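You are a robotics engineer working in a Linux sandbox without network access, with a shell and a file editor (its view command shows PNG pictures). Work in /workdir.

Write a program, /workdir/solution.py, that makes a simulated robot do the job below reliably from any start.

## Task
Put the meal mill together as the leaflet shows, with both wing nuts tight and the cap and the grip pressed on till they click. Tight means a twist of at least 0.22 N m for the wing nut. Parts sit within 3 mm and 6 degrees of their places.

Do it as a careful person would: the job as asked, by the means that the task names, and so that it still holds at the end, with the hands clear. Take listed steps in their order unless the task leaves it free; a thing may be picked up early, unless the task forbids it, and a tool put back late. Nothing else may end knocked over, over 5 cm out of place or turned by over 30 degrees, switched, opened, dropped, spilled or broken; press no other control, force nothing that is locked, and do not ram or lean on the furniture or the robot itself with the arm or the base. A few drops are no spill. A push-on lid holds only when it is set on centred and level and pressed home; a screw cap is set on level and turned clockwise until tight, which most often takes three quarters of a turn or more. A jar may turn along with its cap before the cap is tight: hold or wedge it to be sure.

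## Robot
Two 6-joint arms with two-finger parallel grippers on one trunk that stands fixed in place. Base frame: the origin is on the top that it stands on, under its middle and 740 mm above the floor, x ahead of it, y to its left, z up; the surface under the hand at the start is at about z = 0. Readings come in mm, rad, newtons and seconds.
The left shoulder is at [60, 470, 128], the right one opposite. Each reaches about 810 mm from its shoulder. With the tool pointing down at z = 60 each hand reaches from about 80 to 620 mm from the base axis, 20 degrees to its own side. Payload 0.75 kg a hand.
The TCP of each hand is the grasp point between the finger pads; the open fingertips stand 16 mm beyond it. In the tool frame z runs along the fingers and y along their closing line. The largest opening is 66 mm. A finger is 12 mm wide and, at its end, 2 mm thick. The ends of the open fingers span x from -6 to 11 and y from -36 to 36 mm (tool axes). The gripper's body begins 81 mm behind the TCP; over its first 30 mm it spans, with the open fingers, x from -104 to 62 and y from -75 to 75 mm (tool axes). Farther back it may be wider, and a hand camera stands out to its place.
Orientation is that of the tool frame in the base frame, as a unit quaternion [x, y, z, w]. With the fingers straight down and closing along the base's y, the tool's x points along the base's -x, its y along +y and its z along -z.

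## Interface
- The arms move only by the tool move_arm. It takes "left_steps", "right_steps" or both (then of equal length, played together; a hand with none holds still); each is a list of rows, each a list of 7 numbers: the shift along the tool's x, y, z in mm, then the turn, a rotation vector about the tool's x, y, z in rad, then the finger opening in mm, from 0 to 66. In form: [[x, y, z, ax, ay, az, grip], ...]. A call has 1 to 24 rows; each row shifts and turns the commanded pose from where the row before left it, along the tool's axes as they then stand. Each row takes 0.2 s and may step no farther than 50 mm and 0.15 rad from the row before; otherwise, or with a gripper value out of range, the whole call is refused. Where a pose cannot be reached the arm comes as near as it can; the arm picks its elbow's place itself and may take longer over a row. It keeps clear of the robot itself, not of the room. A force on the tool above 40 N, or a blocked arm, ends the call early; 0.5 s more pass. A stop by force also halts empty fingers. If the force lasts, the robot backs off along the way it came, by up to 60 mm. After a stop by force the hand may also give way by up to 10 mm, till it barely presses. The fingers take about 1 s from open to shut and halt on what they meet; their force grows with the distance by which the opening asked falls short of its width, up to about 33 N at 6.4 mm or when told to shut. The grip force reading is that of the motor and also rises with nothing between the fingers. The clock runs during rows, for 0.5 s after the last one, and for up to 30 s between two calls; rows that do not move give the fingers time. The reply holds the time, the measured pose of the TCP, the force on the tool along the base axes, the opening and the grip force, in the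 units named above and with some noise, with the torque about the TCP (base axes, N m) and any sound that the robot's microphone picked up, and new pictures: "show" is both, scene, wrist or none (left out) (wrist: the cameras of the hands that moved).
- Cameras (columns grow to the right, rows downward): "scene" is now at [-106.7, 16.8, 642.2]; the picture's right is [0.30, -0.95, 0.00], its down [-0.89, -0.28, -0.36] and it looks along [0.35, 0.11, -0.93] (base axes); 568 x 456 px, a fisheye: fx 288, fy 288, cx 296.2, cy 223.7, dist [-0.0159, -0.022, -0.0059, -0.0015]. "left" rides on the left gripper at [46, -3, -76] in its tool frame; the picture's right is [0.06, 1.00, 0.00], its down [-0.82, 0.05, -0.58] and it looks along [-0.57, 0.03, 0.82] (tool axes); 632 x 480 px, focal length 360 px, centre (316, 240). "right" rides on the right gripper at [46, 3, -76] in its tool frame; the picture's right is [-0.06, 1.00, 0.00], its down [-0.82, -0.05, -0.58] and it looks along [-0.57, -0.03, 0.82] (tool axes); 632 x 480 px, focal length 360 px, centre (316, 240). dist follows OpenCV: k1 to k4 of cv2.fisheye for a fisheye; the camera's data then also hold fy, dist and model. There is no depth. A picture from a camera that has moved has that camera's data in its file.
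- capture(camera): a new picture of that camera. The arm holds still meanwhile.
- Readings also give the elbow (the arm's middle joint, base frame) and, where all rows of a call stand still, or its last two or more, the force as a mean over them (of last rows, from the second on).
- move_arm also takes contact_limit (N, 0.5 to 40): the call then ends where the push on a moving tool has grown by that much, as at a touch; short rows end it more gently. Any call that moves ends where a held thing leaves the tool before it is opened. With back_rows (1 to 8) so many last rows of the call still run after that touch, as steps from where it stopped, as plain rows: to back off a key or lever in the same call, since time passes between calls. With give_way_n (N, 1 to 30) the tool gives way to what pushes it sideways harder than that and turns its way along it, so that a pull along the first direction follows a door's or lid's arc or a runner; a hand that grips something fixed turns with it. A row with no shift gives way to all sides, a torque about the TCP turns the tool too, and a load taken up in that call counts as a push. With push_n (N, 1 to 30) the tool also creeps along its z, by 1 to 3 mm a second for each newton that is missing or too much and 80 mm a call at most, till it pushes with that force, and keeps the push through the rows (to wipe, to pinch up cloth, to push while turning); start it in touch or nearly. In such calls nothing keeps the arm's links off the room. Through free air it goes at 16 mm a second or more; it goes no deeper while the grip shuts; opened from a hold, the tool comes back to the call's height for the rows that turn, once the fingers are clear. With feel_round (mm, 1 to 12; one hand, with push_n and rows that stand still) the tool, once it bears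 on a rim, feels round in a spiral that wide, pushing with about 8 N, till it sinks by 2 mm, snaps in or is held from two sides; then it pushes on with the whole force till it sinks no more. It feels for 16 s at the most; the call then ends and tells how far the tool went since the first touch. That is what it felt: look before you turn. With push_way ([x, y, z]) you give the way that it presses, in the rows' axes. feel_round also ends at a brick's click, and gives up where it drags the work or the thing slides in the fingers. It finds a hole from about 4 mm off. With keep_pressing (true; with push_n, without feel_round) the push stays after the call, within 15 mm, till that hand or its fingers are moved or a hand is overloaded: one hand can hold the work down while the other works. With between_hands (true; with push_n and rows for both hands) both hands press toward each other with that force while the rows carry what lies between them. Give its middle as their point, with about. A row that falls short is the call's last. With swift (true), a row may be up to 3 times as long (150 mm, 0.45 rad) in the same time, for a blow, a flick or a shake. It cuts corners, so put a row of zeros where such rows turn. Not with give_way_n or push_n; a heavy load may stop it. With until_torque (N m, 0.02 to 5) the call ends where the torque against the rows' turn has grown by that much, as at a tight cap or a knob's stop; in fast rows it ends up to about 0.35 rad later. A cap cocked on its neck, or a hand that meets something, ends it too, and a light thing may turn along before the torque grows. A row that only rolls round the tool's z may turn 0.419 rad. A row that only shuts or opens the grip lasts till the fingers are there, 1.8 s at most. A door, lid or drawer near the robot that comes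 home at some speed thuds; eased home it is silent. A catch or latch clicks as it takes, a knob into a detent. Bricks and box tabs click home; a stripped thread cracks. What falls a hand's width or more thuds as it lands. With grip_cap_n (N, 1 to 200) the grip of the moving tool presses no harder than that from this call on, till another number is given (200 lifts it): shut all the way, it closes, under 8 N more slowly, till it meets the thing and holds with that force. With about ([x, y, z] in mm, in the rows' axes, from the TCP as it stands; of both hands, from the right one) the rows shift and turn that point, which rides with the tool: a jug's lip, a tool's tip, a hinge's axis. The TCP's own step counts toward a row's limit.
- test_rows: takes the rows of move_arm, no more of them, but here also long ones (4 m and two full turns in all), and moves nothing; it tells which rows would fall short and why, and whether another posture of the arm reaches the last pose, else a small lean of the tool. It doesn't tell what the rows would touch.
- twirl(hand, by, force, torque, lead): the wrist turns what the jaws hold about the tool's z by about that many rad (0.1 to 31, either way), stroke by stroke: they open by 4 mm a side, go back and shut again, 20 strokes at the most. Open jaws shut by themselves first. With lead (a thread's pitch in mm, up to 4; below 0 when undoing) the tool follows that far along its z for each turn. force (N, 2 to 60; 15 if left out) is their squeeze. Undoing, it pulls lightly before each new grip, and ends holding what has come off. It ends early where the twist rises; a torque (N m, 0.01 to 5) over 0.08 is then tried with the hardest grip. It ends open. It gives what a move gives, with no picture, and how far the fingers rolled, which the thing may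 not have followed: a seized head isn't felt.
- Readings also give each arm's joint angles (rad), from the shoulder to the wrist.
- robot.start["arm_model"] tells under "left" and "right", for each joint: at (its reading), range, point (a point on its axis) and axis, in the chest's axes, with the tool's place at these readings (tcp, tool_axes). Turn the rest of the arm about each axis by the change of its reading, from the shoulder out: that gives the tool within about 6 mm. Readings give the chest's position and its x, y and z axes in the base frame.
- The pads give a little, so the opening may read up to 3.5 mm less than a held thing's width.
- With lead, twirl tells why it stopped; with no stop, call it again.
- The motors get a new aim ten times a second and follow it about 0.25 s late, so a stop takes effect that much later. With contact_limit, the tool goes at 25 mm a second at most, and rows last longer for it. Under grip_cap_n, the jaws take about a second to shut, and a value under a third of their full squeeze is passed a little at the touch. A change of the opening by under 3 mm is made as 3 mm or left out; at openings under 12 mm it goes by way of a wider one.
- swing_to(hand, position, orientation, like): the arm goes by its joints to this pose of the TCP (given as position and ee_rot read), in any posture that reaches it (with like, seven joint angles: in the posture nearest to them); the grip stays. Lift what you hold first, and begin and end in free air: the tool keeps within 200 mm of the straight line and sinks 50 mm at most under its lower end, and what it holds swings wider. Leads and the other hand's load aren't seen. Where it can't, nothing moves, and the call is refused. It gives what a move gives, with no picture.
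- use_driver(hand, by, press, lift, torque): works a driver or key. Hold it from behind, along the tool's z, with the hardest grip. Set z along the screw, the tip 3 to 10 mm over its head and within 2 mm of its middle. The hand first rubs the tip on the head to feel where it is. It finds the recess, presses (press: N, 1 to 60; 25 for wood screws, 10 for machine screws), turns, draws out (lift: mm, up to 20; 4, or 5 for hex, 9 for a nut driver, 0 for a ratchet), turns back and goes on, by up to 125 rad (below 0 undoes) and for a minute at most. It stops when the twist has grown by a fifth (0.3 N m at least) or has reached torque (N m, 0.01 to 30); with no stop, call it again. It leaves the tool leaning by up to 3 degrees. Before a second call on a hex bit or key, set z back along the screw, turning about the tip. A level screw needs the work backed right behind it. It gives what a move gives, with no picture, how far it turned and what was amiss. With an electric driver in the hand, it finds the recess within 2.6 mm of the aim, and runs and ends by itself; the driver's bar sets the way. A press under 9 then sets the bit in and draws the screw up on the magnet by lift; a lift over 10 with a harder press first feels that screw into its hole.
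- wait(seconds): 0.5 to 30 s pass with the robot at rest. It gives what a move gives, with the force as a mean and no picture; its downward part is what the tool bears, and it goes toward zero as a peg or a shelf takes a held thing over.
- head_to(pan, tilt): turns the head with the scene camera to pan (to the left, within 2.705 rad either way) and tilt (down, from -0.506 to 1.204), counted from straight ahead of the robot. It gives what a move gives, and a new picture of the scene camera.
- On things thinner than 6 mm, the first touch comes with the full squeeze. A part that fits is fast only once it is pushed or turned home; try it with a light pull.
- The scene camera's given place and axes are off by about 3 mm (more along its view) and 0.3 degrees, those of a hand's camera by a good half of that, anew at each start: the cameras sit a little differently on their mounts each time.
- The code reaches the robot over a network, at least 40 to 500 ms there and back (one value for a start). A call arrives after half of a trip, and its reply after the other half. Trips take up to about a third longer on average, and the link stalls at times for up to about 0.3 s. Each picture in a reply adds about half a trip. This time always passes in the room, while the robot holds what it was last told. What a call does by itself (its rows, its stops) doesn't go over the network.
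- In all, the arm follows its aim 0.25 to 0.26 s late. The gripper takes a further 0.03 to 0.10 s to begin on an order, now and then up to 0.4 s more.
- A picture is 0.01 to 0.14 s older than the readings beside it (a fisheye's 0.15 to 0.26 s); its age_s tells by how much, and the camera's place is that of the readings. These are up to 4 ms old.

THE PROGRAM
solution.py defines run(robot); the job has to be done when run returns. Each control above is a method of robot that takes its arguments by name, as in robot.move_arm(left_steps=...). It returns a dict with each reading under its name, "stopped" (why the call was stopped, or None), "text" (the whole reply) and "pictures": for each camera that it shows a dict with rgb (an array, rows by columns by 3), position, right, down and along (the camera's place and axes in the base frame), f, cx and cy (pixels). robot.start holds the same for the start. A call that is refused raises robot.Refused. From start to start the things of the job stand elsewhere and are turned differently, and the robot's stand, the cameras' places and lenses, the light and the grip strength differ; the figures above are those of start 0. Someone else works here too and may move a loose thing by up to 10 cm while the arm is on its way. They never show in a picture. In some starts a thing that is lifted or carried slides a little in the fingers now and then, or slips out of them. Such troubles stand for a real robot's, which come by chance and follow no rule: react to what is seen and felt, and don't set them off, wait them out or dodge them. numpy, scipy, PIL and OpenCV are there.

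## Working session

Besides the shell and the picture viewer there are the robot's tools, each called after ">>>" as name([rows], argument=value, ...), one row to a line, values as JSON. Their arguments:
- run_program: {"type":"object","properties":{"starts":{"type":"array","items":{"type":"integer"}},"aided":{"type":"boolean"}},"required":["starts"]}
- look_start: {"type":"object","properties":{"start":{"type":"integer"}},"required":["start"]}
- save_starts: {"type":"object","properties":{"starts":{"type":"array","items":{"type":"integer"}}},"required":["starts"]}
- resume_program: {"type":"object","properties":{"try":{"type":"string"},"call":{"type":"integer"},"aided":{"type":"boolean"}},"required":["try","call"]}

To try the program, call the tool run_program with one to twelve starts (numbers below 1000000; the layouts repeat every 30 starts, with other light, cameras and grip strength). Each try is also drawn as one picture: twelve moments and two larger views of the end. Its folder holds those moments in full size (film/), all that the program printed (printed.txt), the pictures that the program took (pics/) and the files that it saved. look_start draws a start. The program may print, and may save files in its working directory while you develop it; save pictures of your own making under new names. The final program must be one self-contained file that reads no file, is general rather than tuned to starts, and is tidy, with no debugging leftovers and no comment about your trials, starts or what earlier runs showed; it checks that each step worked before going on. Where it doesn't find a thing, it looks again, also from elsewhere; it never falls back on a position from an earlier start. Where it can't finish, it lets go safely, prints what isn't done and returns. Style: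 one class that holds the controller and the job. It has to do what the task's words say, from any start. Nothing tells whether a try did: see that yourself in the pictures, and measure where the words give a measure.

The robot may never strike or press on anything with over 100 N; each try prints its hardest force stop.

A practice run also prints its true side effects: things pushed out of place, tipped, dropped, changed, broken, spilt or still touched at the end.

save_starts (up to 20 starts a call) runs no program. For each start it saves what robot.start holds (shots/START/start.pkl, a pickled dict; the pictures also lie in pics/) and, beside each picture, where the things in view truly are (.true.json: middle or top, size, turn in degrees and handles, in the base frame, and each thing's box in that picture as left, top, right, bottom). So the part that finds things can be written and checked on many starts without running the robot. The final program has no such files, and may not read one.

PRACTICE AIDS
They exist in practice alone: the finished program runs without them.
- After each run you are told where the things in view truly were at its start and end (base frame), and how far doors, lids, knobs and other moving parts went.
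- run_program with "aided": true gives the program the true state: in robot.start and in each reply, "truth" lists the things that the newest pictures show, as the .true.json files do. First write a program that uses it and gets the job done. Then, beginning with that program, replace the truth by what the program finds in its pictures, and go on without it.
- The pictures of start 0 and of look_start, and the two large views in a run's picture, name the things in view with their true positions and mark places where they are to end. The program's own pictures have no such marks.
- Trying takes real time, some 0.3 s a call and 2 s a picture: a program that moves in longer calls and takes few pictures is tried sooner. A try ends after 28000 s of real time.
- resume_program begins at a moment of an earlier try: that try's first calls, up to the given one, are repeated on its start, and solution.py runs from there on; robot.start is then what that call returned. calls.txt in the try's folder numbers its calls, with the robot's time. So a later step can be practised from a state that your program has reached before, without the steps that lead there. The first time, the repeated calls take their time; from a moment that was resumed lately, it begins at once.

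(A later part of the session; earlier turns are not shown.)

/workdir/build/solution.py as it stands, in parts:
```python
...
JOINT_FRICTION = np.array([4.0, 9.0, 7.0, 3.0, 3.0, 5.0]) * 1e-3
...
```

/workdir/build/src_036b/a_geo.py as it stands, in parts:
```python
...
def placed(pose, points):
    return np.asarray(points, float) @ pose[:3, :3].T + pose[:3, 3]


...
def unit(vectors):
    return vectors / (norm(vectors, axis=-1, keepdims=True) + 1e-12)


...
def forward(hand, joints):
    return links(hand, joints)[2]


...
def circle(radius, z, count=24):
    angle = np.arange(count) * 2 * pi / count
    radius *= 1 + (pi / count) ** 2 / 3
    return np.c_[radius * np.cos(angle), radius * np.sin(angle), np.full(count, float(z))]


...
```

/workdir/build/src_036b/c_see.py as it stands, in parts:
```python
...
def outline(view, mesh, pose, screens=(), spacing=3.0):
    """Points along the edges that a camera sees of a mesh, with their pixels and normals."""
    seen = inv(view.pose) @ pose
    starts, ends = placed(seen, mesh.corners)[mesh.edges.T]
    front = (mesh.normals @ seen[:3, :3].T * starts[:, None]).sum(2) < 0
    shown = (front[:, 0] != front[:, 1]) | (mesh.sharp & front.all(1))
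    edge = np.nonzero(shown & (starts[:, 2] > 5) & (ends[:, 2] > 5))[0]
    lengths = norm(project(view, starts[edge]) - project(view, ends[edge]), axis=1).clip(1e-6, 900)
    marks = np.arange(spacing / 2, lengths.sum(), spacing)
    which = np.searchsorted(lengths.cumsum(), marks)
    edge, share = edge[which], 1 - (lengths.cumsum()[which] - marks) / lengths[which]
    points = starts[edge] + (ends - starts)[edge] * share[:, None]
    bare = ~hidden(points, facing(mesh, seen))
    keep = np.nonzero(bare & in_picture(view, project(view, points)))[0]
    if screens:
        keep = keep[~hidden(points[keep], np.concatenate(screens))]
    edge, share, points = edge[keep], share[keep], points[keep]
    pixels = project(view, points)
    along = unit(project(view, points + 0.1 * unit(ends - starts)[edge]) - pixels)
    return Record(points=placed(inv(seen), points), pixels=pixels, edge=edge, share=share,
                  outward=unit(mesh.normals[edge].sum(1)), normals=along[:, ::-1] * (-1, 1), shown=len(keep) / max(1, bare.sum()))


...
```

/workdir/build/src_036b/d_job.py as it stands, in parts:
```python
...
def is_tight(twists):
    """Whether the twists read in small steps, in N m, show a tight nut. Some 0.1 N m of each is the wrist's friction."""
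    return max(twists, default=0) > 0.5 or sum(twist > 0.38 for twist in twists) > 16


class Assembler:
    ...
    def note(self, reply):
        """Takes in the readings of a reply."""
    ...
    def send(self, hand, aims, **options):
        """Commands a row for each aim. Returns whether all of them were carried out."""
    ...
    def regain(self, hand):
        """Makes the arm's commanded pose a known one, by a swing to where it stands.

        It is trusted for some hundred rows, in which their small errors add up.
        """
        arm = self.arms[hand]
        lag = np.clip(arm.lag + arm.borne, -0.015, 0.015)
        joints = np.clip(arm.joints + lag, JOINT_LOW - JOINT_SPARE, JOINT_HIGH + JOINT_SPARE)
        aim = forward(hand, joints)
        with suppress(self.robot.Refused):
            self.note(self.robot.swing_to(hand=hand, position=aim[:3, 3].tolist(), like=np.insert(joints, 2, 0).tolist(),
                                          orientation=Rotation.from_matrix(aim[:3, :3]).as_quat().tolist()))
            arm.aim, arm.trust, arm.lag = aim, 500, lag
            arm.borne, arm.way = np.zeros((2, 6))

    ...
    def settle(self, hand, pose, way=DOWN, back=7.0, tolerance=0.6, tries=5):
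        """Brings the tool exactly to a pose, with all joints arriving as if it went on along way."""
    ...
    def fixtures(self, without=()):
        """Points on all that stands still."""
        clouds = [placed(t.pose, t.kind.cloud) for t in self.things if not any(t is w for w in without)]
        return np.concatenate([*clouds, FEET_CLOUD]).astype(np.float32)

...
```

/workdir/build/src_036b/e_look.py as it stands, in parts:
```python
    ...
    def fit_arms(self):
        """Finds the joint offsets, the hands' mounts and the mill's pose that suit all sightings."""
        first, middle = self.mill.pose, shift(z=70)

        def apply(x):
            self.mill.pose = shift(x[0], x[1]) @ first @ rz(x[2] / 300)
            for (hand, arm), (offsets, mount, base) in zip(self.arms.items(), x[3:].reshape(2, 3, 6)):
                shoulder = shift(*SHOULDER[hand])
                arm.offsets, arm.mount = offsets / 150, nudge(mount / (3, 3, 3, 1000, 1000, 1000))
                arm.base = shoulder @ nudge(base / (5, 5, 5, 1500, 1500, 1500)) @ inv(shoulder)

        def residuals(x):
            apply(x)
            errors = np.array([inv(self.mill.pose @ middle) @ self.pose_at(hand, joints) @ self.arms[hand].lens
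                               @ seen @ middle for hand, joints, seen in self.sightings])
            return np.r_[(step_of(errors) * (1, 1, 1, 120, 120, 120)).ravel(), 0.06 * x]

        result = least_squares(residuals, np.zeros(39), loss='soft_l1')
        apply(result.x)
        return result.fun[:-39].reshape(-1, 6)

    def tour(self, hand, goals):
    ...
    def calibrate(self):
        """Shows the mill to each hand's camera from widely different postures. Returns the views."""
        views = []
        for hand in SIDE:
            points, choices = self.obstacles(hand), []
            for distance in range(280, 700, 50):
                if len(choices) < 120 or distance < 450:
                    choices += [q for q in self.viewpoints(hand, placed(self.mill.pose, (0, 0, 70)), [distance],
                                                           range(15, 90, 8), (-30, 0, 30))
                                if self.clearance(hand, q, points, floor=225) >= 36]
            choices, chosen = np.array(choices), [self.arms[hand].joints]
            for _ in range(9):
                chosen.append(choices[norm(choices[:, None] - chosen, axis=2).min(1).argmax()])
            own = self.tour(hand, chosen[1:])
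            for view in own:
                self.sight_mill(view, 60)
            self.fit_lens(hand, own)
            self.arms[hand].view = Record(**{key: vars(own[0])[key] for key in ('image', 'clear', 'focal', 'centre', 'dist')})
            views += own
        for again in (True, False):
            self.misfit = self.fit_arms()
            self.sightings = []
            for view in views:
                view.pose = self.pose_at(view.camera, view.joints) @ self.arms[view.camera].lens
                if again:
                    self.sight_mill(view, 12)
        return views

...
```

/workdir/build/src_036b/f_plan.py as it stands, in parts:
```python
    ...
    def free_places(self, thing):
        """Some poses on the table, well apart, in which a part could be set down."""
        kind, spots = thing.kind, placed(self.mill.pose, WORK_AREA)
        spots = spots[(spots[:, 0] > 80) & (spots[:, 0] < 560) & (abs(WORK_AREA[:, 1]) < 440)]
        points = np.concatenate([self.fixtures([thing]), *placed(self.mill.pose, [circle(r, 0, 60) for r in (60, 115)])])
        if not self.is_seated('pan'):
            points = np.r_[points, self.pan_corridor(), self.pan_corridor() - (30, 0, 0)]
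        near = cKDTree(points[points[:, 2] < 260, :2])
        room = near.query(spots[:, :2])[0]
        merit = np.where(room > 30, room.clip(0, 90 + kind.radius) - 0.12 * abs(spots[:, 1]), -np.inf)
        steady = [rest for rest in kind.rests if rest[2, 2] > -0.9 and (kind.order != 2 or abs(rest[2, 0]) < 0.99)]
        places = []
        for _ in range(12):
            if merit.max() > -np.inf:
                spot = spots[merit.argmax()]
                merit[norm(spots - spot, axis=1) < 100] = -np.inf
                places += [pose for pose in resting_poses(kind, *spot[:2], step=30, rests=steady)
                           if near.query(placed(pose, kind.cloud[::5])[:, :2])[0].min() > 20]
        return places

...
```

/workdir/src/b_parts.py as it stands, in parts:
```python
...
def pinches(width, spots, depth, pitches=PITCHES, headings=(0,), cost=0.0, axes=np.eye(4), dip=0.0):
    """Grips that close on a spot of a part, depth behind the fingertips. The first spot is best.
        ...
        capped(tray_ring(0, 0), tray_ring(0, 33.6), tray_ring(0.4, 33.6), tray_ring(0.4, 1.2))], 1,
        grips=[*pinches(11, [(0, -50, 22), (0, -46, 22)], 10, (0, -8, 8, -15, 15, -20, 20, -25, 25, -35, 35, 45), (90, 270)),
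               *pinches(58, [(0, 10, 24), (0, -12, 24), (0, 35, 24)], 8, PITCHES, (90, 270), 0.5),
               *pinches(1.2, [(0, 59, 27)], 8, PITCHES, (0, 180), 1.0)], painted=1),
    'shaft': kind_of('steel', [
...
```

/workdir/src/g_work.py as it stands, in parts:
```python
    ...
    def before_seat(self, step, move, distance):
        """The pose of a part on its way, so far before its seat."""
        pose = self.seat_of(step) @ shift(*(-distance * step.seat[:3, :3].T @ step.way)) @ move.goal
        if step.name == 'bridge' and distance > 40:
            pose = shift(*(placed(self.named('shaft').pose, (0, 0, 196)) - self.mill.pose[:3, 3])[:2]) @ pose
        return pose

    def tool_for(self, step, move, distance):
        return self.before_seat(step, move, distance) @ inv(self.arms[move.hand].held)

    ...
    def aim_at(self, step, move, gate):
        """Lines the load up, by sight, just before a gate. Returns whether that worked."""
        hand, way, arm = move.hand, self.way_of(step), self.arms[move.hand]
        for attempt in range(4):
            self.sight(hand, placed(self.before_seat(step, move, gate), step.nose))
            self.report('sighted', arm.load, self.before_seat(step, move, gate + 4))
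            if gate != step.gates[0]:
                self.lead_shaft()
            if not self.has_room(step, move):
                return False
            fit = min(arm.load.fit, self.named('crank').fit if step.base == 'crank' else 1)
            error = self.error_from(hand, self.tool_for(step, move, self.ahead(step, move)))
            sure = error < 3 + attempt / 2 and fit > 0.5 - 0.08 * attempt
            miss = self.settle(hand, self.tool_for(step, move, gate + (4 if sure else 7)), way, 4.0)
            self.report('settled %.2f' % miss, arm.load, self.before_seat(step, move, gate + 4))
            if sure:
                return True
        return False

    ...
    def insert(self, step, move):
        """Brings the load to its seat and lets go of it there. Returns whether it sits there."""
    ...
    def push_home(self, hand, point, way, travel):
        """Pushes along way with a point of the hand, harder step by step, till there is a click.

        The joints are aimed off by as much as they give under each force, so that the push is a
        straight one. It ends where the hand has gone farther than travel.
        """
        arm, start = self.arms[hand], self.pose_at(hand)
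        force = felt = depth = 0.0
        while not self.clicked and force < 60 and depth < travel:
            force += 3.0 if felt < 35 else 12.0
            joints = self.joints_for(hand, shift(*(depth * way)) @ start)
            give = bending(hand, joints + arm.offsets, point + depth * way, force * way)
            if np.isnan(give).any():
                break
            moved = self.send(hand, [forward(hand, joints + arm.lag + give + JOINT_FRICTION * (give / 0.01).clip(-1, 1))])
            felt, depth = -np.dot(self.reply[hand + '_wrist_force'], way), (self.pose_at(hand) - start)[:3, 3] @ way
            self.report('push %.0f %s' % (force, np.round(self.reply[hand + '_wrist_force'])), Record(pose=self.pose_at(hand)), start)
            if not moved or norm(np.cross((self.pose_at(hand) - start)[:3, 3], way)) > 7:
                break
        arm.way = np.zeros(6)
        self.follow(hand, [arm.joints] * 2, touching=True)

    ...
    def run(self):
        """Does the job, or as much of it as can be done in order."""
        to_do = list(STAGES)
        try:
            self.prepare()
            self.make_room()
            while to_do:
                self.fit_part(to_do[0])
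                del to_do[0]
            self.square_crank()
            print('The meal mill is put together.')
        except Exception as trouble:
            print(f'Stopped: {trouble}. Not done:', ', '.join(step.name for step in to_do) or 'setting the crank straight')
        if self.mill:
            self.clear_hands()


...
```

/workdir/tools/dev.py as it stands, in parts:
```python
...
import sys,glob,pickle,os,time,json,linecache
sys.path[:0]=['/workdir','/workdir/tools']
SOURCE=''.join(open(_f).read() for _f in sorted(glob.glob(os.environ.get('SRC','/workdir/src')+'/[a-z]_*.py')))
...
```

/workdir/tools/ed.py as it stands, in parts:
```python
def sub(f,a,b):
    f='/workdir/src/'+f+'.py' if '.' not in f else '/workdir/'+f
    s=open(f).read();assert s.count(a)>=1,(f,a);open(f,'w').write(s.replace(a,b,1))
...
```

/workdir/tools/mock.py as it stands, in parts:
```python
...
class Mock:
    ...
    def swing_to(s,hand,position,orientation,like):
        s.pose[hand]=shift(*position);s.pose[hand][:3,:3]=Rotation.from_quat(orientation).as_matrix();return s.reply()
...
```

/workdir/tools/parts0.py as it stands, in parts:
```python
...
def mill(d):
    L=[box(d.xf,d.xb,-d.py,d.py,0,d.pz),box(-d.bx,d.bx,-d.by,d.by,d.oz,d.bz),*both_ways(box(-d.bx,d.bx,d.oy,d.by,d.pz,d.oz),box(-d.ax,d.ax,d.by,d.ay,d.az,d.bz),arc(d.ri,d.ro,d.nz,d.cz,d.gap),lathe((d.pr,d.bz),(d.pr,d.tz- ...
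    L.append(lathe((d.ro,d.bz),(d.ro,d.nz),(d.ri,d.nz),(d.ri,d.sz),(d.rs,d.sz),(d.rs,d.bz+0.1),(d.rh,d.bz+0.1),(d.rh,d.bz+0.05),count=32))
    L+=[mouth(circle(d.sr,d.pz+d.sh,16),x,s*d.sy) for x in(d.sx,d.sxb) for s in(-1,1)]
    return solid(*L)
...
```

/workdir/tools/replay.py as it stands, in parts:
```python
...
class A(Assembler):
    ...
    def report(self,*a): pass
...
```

```bash
cd /workdir; grep -n "setNumThreads" -r src tools | head; python - <<'E'
import sys;sys.path.insert(0,'/workdir/tools')
from ed import *
sub('b_parts',"""        grips=[*pinches(11, [(0, -50, 22), (0, -46, 22)], 10, (0, -8, 8, -15, 15, -20, 20, -25, 25, -35, 35, 45), (90, 270)),
""","""        grips=[*pinches(11, [(0, -50, 22), (0, -46, 22)], 10, (0, -8, 8, -15, 15, -20, 20, -25, 25, -35, 35, 45),
                        (90, 270)),
""")
sub('c_see',"""    return Record(points=placed(inv(seen), points), pixels=pixels, edge=edge, share=share,
                  outward=unit(mesh.normals[edge].sum(1)), normals=along[:, ::-1] * (-1, 1), shown=len(keep) / max(1, bare.sum()))""","""    return Record(points=placed(inv(seen), points), pixels=pixels, edge=edge, share=share,
                  outward=unit(mesh.normals[edge].sum(1)), normals=along[:, ::-1] * (-1, 1),
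                  shown=len(keep) / max(1, bare.sum()))""")
sub('d_job','''"""Whether the twists read in small steps, in N m, show a tight nut. Some 0.1 N m of each is the wrist's friction."""''','''"""Whether the twists read in small steps, in N m, show a tight nut. Some 0.1 N m is the wrist's friction."""''')
sub('d_job',"""            self.note(self.robot.swing_to(hand=hand, position=aim[:3, 3].tolist(), like=np.insert(joints, 2, 0).tolist(),
                                          orientation=Rotation.from_matrix(aim[:3, :3]).as_quat().tolist()))""","""            self.note(self.robot.swing_to(hand=hand, position=aim[:3, 3].tolist(),
                                          orientation=Rotation.from_matrix(aim[:3, :3]).as_quat().tolist(),
                                          like=np.insert(joints, 2, 0).tolist()))""")
sub('e_look',"""            self.arms[hand].view = Record(**{key: vars(own[0])[key] for key in ('image', 'clear', 'focal', 'centre', 'dist')})
""","""            self.arms[hand].view = Record(**{key: getattr(own[0], key)
                                             for key in ('image', 'clear', 'focal', 'centre', 'dist')})
""")
sub('e_look',"""            self.misfit = self.fit_arms()
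""","""            self.fit_arms()
""")
sub('e_look',"""        result = least_squares(residuals, np.zeros(39), loss='soft_l1')
        apply(result.x)
        return result.fun[:-39].reshape(-1, 6)
""","""        best = least_squares(residuals, np.zeros(39), loss='soft_l1').x
        self.misfit = residuals(best)[:-39].reshape(-1, 6)  # dev
        apply(best)
""")
sub('f_plan',"""        points = np.concatenate([self.fixtures([thing]), *placed(self.mill.pose, [circle(r, 0, 60) for r in (60, 115)])])
""","""        around = placed(self.mill.pose, [circle(radius, 0, 60) for radius in (60, 115)])
        points = np.concatenate([self.fixtures([thing]), *around])
""")
sub('g_work',"""            moved = self.send(hand, [forward(hand, joints + arm.lag + give + JOINT_FRICTION * (give / 0.01).clip(-1, 1))])
""","""            friction = JOINT_FRICTION * (give / 0.01).clip(-1, 1)
            moved = self.send(hand, [forward(hand, joints + arm.lag + give + friction)])
""")
sub('g_work',"""            print(f'Stopped: {trouble}. Not done:', ', '.join(step.name for step in to_do) or 'setting the crank straight')
""","""            left = ', '.join(step.name for step in to_do) or 'setting the crank straight'
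            print(f'Stopped: {trouble}. Not done: {left}.')
""")
sub('g_work',"""            miss = self.settle(hand, self.tool_for(step, move, gate + (4 if sure else 7)), way, 4.0)
            self.report('settled %.2f' % miss, arm.load, self.before_seat(step, move, gate + 4))
""","""            self.settle(hand, self.tool_for(step, move, gate + (4 if sure else 7)), way, 4.0)
            self.report('settled', arm.load, self.before_seat(step, move, gate + 4))
""")
E
python tools/build.py; grep -n "settled" tools/*.py | cut -c1-160; cat src/c_see.py
```

```text
unused globals ['run']
no such attribute set() never used {'__init__', 'run'}
BAD CALL line 400 lathe
BAD CALL line 429 lathe
BAD CALL line 433 lathe
BAD CALL line 457 lathe
BAD CALL line 402 lathe
BAD CALL line 404 lathe
lines 2547 long []


# -------------------------------------------------------------------------- pictures
# A view keeps its layers as small integers: the image in hundredths of a grey level, and
# its edges and colours in 255ths.

DIM = 4000.0


def camera_pose(picture):
    pose = shift(*picture['position'])
    pose[:3, :3] = Rotation.from_matrix(np.c_[picture['right'], picture['down'], picture['along']]).as_matrix()
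    return pose


def project(view, points):
    """The pixels of points that are given in the camera's frame."""
    if view.dist is None:
        return points[..., :2] / points[..., 2:] * view.focal + view.centre
    angle = np.arctan2(norm(points[..., :2], axis=-1, keepdims=True), points[..., 2:])
    radius = angle * np.polyval([*view.dist[::-1], 1], angle**2)
    return unit(points[..., :2]) * radius * view.focal + view.centre


def pixels_of(view, points):
    return project(view, placed(inv(view.pose), points))


def ground(view, pixels, z=0.0):
    """Where the rays through some pixels meet the level z."""
    flat = (np.asarray(pixels, float) - view.centre) / view.focal
    if view.dist is not None:
        angle = radius = norm(flat, axis=-1, keepdims=True)
        for _ in range(8):
            angle = np.minimum(radius / np.polyval([*view.dist[::-1], 1], angle**2), 1.5)
        flat = unit(flat) * np.tan(angle)
    rays = np.concatenate([flat, np.ones_like(flat[..., :1])], -1) @ view.pose[:3, :3].T
    return view.pose[:3, 3] + rays * (z - view.pose[2, 3]) / np.minimum(rays[..., 2:], -1e-6)


def in_picture(view, pixels, border=4):
    size = np.array(view.image.shape[1::-1])
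    return ((pixels >= border) & (pixels < size - border - 1)).all(-1)


def facing(mesh, pose):
    """The triangles that face the camera, of a mesh posed in the camera's frame."""
    triangles = placed(pose, mesh.corners)[mesh.triangles]
    a, b, c = triangles.transpose(1, 0, 2)
    return triangles[((np.cross(b - a, c - a) * a).sum(1) < 0) & (triangles[..., 2].min(1) > 1)]


def hidden(points, triangles):
    """Which points lie behind any of the triangles, both in the camera's frame."""
    out = np.zeros(len(points), bool)
    if not len(points):
        return out
    spots, flat = points[:, :2] / points[:, 2:], triangles[..., :2] / triangles[..., 2:]
    near = ((flat.max(1) > spots.min(0)) & (flat.min(1) < spots.max(0))).all(1)
    flat, depths = flat[near], triangles[near, :, 2]
    low, high, x, y = flat.min(1), flat.max(1), spots[:, :1], spots[:, 1:]
    i, j = np.nonzero((x > low[:, 0]) & (x < high[:, 0]) & (y > low[:, 1]) & (y < high[:, 1]))
    d = flat[j] - spots[i, None]
    share = d[:, [1, 2, 0], 0] * d[:, [2, 0, 1], 1] - d[:, [1, 2, 0], 1] * d[:, [2, 0, 1], 0]
    share /= share.sum(1, keepdims=True) - 1e-18
    depth = 1 / ((share / depths[j]).sum(1) + 1e-12)
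    out[i[(share.min(1) >= 0) & (depth < points[i, 2] - 0.7)]] = True
    return out


def outline(view, mesh, pose, screens=(), spacing=3.0):
    """Points along the edges that a camera sees of a mesh, with their pixels and normals."""
    seen = inv(view.pose) @ pose
    starts, ends = placed(seen, mesh.corners)[mesh.edges.T]
    front = (mesh.normals @ seen[:3, :3].T * starts[:, None]).sum(2) < 0
    shown = (front[:, 0] != front[:, 1]) | (mesh.sharp & front.all(1))
    edge = np.nonzero(shown & (starts[:, 2] > 5) & (ends[:, 2] > 5))[0]
    lengths = norm(project(view, starts[edge]) - project(view, ends[edge]), axis=1).clip(1e-6, 900)
    marks = np.arange(spacing / 2, lengths.sum(), spacing)
    which = np.searchsorted(lengths.cumsum(), marks)
    edge, share = edge[which], 1 - (lengths.cumsum()[which] - marks) / lengths[which]
    points = starts[edge] + (ends - starts)[edge] * share[:, None]
    bare = ~hidden(points, facing(mesh, seen))
    keep = np.nonzero(bare & in_picture(view, project(view, points)))[0]
    if screens:
        keep = keep[~hidden(points[keep], np.concatenate(screens))]
    edge, share, points = edge[keep], share[keep], points[keep]
    pixels = project(view, points)
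    along = unit(project(view, points + 0.1 * unit(ends - starts)[edge]) - pixels)
    return Record(points=placed(inv(seen), points), pixels=pixels, edge=edge, share=share,
                  outward=unit(mesh.normals[edge].sum(1)), normals=along[:, ::-1] * (-1, 1),
                  shown=len(keep) / max(1, bare.sum()))


def find_edges(view, line, reach):
    """For each point of an outline the likeliest edge across it, and that edge's weight."""
    steps = np.arange(-reach - 1, reach + 1.01, 0.5)
    across = line.pixels[:, None] + steps[:, None] * line.normals[:, None]
    along = (line.normals[:, ::-1] * (1, -1))[:, None]
    colours = sum(cv2.remap(view.image, (across + k * along).astype(np.float32), None, cv2.INTER_LINEAR,
                            borderMode=cv2.BORDER_REPLICATE) / np.float32(3) for k in (-1.5, 0, 1.5))
    slope = 100 * norm(colours[:, 2:] - colours[:, :-2], axis=2) / (colours[:, 1:-1].mean(2) + DIM)
    before, here, after, steps = slope[:, :-2], slope[:, 1:-1], slope[:, 2:], steps[2:-2]
    merit = (here >= before) * (here > after) * np.sqrt(here) * np.exp(-0.5 * (steps / (0.6 * reach)) ** 2)
    best = np.arange(len(merit)), merit.argmax(1)
    curve = np.minimum(before[best] - 2 * here[best] + after[best], -1e-6)
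    offset = np.clip(steps[best[1]] + 0.25 * (before[best] - after[best]) / curve, -reach, reach)
    weight = np.clip((here[best] - 2.5) / 8, 0, 1) * (merit[best] > 0)
    return line.pixels + offset[:, None] * line.normals, weight


def loose(item, sigma, pivot=None, anchor=None):
    """Lets refine move a thing or a view away from anchor: sigma holds for the axes of the frame pivot."""
    pivot = shift(*item.pose[:3, 3]) if pivot is None else pivot
    rest = inv(pivot) @ (item.pose if anchor is None else anchor)
    return Record(item=item, pivot=pivot, rest=rest, step=step_of(inv(pivot) @ item.pose @ inv(rest)),
                  sigma=np.maximum(sigma, 1e-6))


def refine(views, things, freedoms, reaches=(6, 4, 3, 2, 2), screens=(), focus=None, search=0):
    """Moves the loose things and views till the things' outlines lie on the pictures' edges.

    Edges near the point focus count most. With search, each outline is first sought as a
    whole within so many pixels. Each thing is left with its count of outline points and
    the share of them that fit.
    """
    prior = np.concatenate([free.sigma for free in freedoms]) ** -2.0
    for whole, reach in [(True, search)] * (search > 0) + [(False, reach) for reach in reaches]:
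        matches = []
        for view in views:
            faces = [(t, facing(t.kind.mesh, inv(view.pose) @ t.pose)) for t in (*things, *screens)]
            for thing in things:
                covers = [f for t, f in faces if t is not thing]
                line = outline(view, thing.kind.mesh, thing.pose, [*view.screens, *covers],
                               max(3.0, 1.4 * scale_at(view, thing.pose[:3, 3])))
                if whole:
                    offset, score = best_shift(view, thing.kind, thing.pose, reach, covers)
                    matches.append((view, thing, line, line.pixels + offset, np.full(len(line.pixels), score)))
                elif len(line.points):
                    matches.append((view, thing, line, *find_edges(view, line, reach)))
        scale = max(0.5, reach / 4)
        for _ in range(3):
            for thing in things:
                thing.count = thing.hits = 0
            normal, pull = np.diag(prior), prior * np.concatenate([free.step for free in freedoms])
            for view, thing, line, goal, weight in matches:
                world = placed(thing.pose, line.points)
                miss = ((pixels_of(view, world + np.r_[np.zeros((1, 3)), 0.01 * np.eye(3)][:, None]) - goal)
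                        * line.normals).sum(2)
                miss, slope = miss[0], (miss[1:] - miss[0]).T / 0.01
                jacobian = np.zeros((len(miss), len(freedoms), 6))
                for i, free in enumerate(freedoms):
                    if free.item is thing or free.item is view:
                        push = slope @ free.pivot[:3, :3] * (1 if free.item is thing else -1)
                        lever = placed(inv(free.pivot), world) - free.step[:3]
                        jacobian[:, i] = np.c_[push, np.cross(lever, push)]
                jacobian = jacobian.reshape(len(miss), len(prior))
                trust = weight / (1 + (miss / scale) ** 2) ** 2 / (3 * scale**2)
                if focus is not None:
                    trust /= 1 + (norm(world - focus, axis=1) / 60) ** 2
                # Blur makes a thing look a little thicker or thinner, which tells nothing of its place.
                swell = (slope * (line.outward @ thing.pose[:3, :3].T)).sum(1)
                weighted = trust[:, None] * (jacobian - np.outer(swell, (trust * swell) @ jacobian)
                                             / (trust @ swell**2 + 0.12**-2))
                normal += weighted.T @ jacobian
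                pull += weighted.T @ miss
                thing.count += len(miss)
                thing.hits += weight[abs(miss) < 0.9].sum()
            for free, change in zip(freedoms, np.linalg.solve(normal, pull).reshape(-1, 6)):
                free.step = free.step - change
                free.item.pose = free.pivot @ nudge(free.step) @ free.rest
    for thing in things:
        thing.fit = thing.hits / max(thing.count, 20)


WAYS_IN = (((6, 4, 3, 2), 0), ((20, 14, 10, 7, 5, 3, 2), 0), ((7, 5, 3, 2), 22))


def improve(views, thing, sigma, pivot, hops, screens=()):
    """Refits a thing from each of some hops away, to get it off edges that are not its own.

    A hop is a step in the frame pivot, or an angle about the thing's own axis.
    """
    first, best = thing.pose, Record(merit=-np.inf)
    for number, hop in enumerate([None] * len(WAYS_IN) + hops):
        if hop is None:
            thing.pose = first
        else:
            thing.pose = pivot @ nudge(hop) @ inv(pivot) @ best.pose if np.ndim(hop) else best.pose @ rz(hop)
        reaches, search = WAYS_IN[number] if hop is None else ((9, 5, 3, 2), 0)
        refine(views, [thing], [loose(thing, sigma, pivot, first)], reaches, screens, search=search)
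        count = count if number else thing.count
        moved = placed(thing.pose, thing.kind.mesh.corners) - placed(first, thing.kind.mesh.corners)
        merit = 2 * thing.hits / (thing.count + count + 20) - 0.002 * norm(moved, axis=1).mean()
        if merit > best.merit + 0.01:
            best = Record(**{**vars(thing), 'merit': merit})
    thing.pose, thing.fit, thing.hits, thing.count = best.pose, best.fit, best.hits, best.count


def find_slid(views, load, pinch, sigma, screens):
    """Moves a load to where it has slid or swung in the fingers, if that fits better. Returns whether it does."""
    slid = Record(**vars(load))
    starts = [pinch @ shift(z=z) @ ry(tilt) @ inv(pinch) @ load.pose
              for z in (-5, 0, 5) for tilt in np.linspace(-0.6, 0.6, 13)]
    locate(views, slid, starts, 8, (3, 3, 3, 0.05, 0.05, 0.05), level=False, keep=5)
    improve(views, slid, sigma, pinch, hops_for(load.kind, (4, 0.06)), screens)
    better = slid.hits / (slid.count + load.count + 20) > load.hits / (2 * load.count + 20) + 0.03
    if better:
        load.pose, load.fit = slid.pose, slid.fit
    return better


def hops_for(kind, *steps):
    """Hops both ways along (axis, size) steps, and turns for a kind that is not round."""
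    turns = [] if kind.order == ROUND else np.array([13, 8, 4]) / max(kind.radius, 30)
    return [sign * hop for hop in (*(np.eye(6)[axis] * size for axis, size in steps), *turns) for sign in (1, -1)]


def edge_map(image):
    """For each pixel the direction of its edge, as a vector of twice the angle."""
    gx, gy = (cv2.Sobel(image, cv2.CV_32F, *way) / 8 for way in ((1, 0), (0, 1)))
    xx, xy, yy = (gx * gx).sum(2), (gx * gy).sum(2), (gy * gy).sum(2)
    strength = np.clip((100 * np.sqrt(xx + yy) / (image.mean(2, np.float32) + DIM) - 2.5) / 10, 0, 1)
    weight = 255 * strength / (np.hypot(xx - yy, 2 * xy) + 0.01)
    return cv2.GaussianBlur(np.dstack([(xx - yy) * weight, 2 * xy * weight]), (0, 0), 0.8).round().astype(np.int16)


def silhouette(view, triangles):
    """The mask that some triangles, in the camera's frame, cover in the picture."""
    mask = np.zeros(view.image.shape[:2], np.uint8)
    for corners in np.round(project(view, triangles).clip(-2000, 2000) * 16).astype(np.int32):
        cv2.fillConvexPoly(mask, corners, 1, shift=4)
    return mask


def shift_scores(view, kind, pose, reach, covers=()):
    """How well a thing at this pose matches the picture, for each shift of up to reach pixels.

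    The match counts the edges and, for a kind that has a colour, how that fills it.
    """
    line = outline(view, kind.mesh, pose, [*view.screens, *covers], spacing=2.0)
    if len(line.pixels) < 12:
        return np.zeros((2 * reach + 1,) * 2, np.float32)
    spots = np.round(line.pixels).astype(int)
    low, size = spots.min(0) - 4, np.ptp(spots, axis=0) + 9
    nx, ny = line.normals.T
    pattern = np.zeros((size[1], size[0], 3), np.float32)
    np.add.at(pattern, tuple((spots - low).T[::-1]), np.c_[nx * nx - ny * ny, 2 * nx * ny, 0 * nx] / len(nx))

    def window(layer, grow):
        return cv2.warpAffine(layer, np.c_[np.eye(2), grow - low], tuple(map(int, size + 2 * grow)))

    layers = np.dstack([window(view.edges, reach), window(view.colours.get(kind.colour, view.clear), reach)])
    if kind.colour:
        mask, clear = window(silhouette(view, facing(kind.paint, inv(view.pose) @ pose)), 0), window(view.clear, 0)
        inside = cv2.erode(mask, np.ones((3, 3))) * clear
        around = (cv2.dilate(mask, np.ones((7, 7))) - mask) * clear
        pattern[..., 2] = inside / (inside.sum() + 1) - around / (around.sum() + 1)
        pattern *= np.float32([0.62, 0.62, 0.38])
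    return cv2.matchTemplate(layers / np.float32(255), pattern, cv2.TM_CCORR) * min(1.0, line.shown / 0.6) ** 0.5


def best_shift(view, kind, pose, reach, covers=()):
    """The shift in pixels at which a thing at this pose matches the picture best, and how well."""
    scores = shift_scores(view, kind, pose, reach, covers)
    y, x = np.unravel_index(scores.argmax(), scores.shape)
    return np.array([x - reach, y - reach], float) * scores.any(), max(0.0, scores[y, x])


def best_offset(views, thing, screens):
    """The shift in space, of up to some 10 mm, by which a thing suits all the views best."""
    offsets, middle = np.array(list(product(np.arange(-9, 9.1, 0.75), repeat=3))), middle_of(thing)
    merit = -0.002 * (offsets**2).sum(1)
    for view in views:
        covers = [facing(screen.kind.mesh, inv(view.pose) @ screen.pose) for screen in screens]
        moves = np.round(pixels_of(view, middle + offsets) - pixels_of(view, middle)).astype(int)
        reach = int(abs(moves).max())
        merit += shift_scores(view, thing.kind, thing.pose, reach, covers)[tuple((moves + reach).T[::-1])]
    return shift(*offsets[merit.argmax()])


def above(values, limit, softness=0.08):
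    return np.clip((values - limit) / softness + 0.5, 0, 1)


def colour_maps(image, clear, table):
    """How well each pixel matches each of the things' colours, judged against the table's."""
    colour = (image + np.float32(300)) / np.float32(table + 300)
    value = colour.max(2)
    coarse = cv2.resize(np.where(clear > 0, value, 1), None, fx=0.1, fy=0.1, interpolation=cv2.INTER_AREA)
    value /= cv2.resize(percentile_filter(coarse, 70, 21).clip(0.6, 1.5), value.shape[::-1])
    green, blue = colour[..., 1] / colour[..., 0], colour[..., 2] / colour[..., 1]
    grey = above(green + 0.35 * (0.38 - value).clip(0), 0.87) * above(blue, 0.82)
    warm = above(green, 0.56) * above(0.9, green)
    maps = {'dark': grey * above(0.58, value, 0.25), 'steel': grey * above(0.86, value, 0.2),
            'gold': above(green, 0.56) * above(0.6, blue, 0.14), 'red': above(0.56, green),
            'wood': warm * above(blue, 0.54) * above(0.84, blue) * above(value, 0.58, 0.2),
            'brown': warm * above(blue, 0.66) * above(0.8, value, 0.2)}
    return {name: (255 * match * clear).astype(np.uint8) for name, match in maps.items()}


def scale_at(view, point):
    """Pixels per mm."""
    return view.focal / norm(point - view.pose[:3, 3])


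def middle_of(thing):
    return placed(thing.pose, thing.kind.middle)


def match(views, kind, pose, reach=0):
    """How well a thing at this pose suits the views, from 0 to about 1."""
    return np.mean([best_shift(view, kind, pose, reach)[1] for view in views])


def agreement(view, mesh, pose):
    """How much of a mesh's outline at this pose the picture bears out, less how much it does not."""
    line = outline(view, mesh, pose, view.screens, 2.0)
    (nx, ny), (x, y) = line.normals.T, np.round(line.pixels).astype(int).T
    return ((view.edges[y, x] / 255 * np.c_[nx * nx - ny * ny, 2 * nx * ny]).sum(1).clip(-0.1, 0.35) - 0.03).sum()


def best_turn(views, thing):
    """Turns a thing about its own axis to where its lugs, ears or corners suit the views best."""
    kind = thing.kind
    poses = thing.pose @ rz(np.arange(0, 2 * pi / kind.order, min(0.1, 2.0 / kind.radius)))
    thing.pose = max(poses, key=lambda pose: sum(agreement(view, kind.mesh, pose) for view in views))


def locate(views, thing, starts, reach, sigma, level=True, keep=2, slack=0.0):
    """Tries a thing near each of the start poses and leaves it where it suits the views best.

    From a start it may shift by reach mm: on its level, or else across the first view.
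    The other views may be out by about slack mm; they are returned as they then stand.
    """
    view, kind, trials = views[0], thing.kind, []
    for pose in starts:
        middle = placed(pose, kind.middle)
        scale = scale_at(view, middle)
        offset, score = best_shift(view, kind, pose, int(reach * scale))
        moved = (ground(view, pixels_of(view, middle) + offset, middle[2]) - middle if level
                 else view.pose[:3, :2] @ offset / scale)
        trials.append((score, shift(*moved) @ pose))
    results, axes = [], []
    for _, pose in sorted(trials, key=lambda trial: -trial[0]):
        alike = [axis @ pose[:3, 2] for axis in axes if abs(axis[2] - pose[2, 2]) < 0.5]
        if sum(same > 0 for same in alike) >= keep or len(alike) > keep:
            continue
        thing.pose, seen = pose, [view, *(Record(**vars(other)) for other in views[1:])]
        axes.append(pose[:3, 2])
        eased = [loose(other, (slack, slack, slack, 0, 0, 0)) for other in seen[1:] if slack]
        refine(seen, [thing], [loose(thing, sigma, shift(*middle_of(thing))), *eased], (6, 4, 3, 2),
               search=int(4 * slack * scale))
        strain = sum(norm(free.step) ** 2 for free in eased) / (30 * slack**2 + 1e-9)
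        results.append((np.sqrt(match(seen, kind, thing.pose) * thing.fit) / (1 + strain), thing.fit, thing.pose, seen))
    thing.score, thing.fit, thing.pose, seen = max(results, key=lambda result: result[0])
    return seen


def resting_poses(kind, x, y, z=0.0, step=20, rests=None):
    """The ways that a thing can rest with its middle over a spot, in turns of step degrees."""
    poses = []
    for rest in rests or kind.rests:
        span = 360 // kind.order if abs(rest[2, 2]) > 0.9 else 360
        poses += [shift(x, y, z) @ rz(radians(yaw)) @ rest for yaw in range(0, span, step)]
    return poses


def leaning_poses(thing, rises=(6, 12, 20)):
    """A thing's pose, and those in which it leans on something with one side."""
    middle, corners, poses = shift(*middle_of(thing)), thing.kind.mesh.corners, [thing.pose]
    for rise, heading in product(rises, radians(np.arange(0, 360, 45))):
        pose = middle @ rz(heading) @ ry(rise / (2 * thing.kind.radius)) @ rz(-heading) @ inv(middle) @ thing.pose
        poses.append(shift(z=placed(thing.pose, corners)[:, 2].min() - placed(pose, corners)[:, 2].min()) @ pose)
    return poses


CELL = 3.0


def sample(view, layer, points):
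    """The values of a layer of the picture at a grid of points; 0 outside of it."""
    seen = placed(inv(view.pose), points)
    return cv2.remap(np.float32(layer), np.float32(project(view, seen)), None, cv2.INTER_LINEAR) * (seen[..., 2] > 1)


def cover(view, thing, level=-1.0):
    """Where a thing, or what it has above a level, shows in a picture, with a small margin."""
    triangles = facing(thing.kind.mesh, inv(view.pose) @ thing.pose)
    triangles = triangles[placed(view.pose, triangles)[..., 2].max(1) > level]
    return cv2.dilate(silhouette(view, triangles), np.ones((7, 7))) > 0


def explain(view, thing):
    """Takes a known thing's edges and its colour out of a picture."""
    view.edges[cover(view, thing, 10)] = 0
    whole = cover(view, thing)
    for colour in ('dark', 'steel') if thing.kind.colour in ('dark', 'steel') else (thing.kind.colour,):
        view.colours[colour][whole] = 0


def colour_vote(views, colour, points):
    """For a grid of points, the share of the views that show a colour there."""
    total, weights = 0.0, 0.1
    for view in views:
        rays = view.pose[:3, 3] - points
        weight = (unit(rays)[..., 2] - 0.4).clip(0, 1) * (400 / norm(rays, axis=-1)) ** 2
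        total = total + weight * sample(view, view.colours[colour] * view.open, points) / 255
        weights = weights + weight * sample(view, view.open, points)
    return (total / weights).astype(np.float32)


def footprint(kind, pose):
    """A pattern of cells around a thing's middle: what it covers from above, less a band around that."""
    half = int(kind.radius / CELL) + 4
    mask = np.zeros((2 * half + 1,) * 2, np.uint8)
    corners = (placed(pose, kind.mesh.corners) - placed(pose, kind.middle))[:, 1::-1] / CELL + half
    for triangle in np.round(corners * 16).astype(np.int32)[kind.mesh.triangles]:
        cv2.fillConvexPoly(mask, triangle, 1, shift=4)
    band = cv2.dilate(mask, np.ones((7, 7))) - cv2.dilate(mask, np.ones((3, 3)))
    return (mask / mask.sum() - 0.7 * band / band.sum()).astype(np.float32)


def likely_spots(kind, votes, cells, count):
    """The points at which a kind's footprint, as it could rest, suits any of the votes best."""
    best = np.max([cv2.filter2D(vote, -1, footprint(kind, pose), borderType=cv2.BORDER_CONSTANT)
                   for pose in resting_poses(kind, 0, 0, step=15) for vote in votes], axis=0)
    found = []
    while len(found) < count and best.max() > 0.12:
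        at = np.unravel_index(best.argmax(), best.shape)
        found.append(np.append(cells[at], placed(kind.rests[0], kind.middle)[2]))
        best[norm(cells - cells[at], axis=-1) < 12 + kind.radius / 2] = 0
    return found
```

```bash
cd /workdir; cp -r src build/src_037; cat cfg.json; diff solution.py tools/harness.py && echo same; df -h /workdir | tail -1; du -sh runs
```

```text
{"go_on":1}
same
/dev/vda        252G   15G   67G  18% /
13G	runs
```

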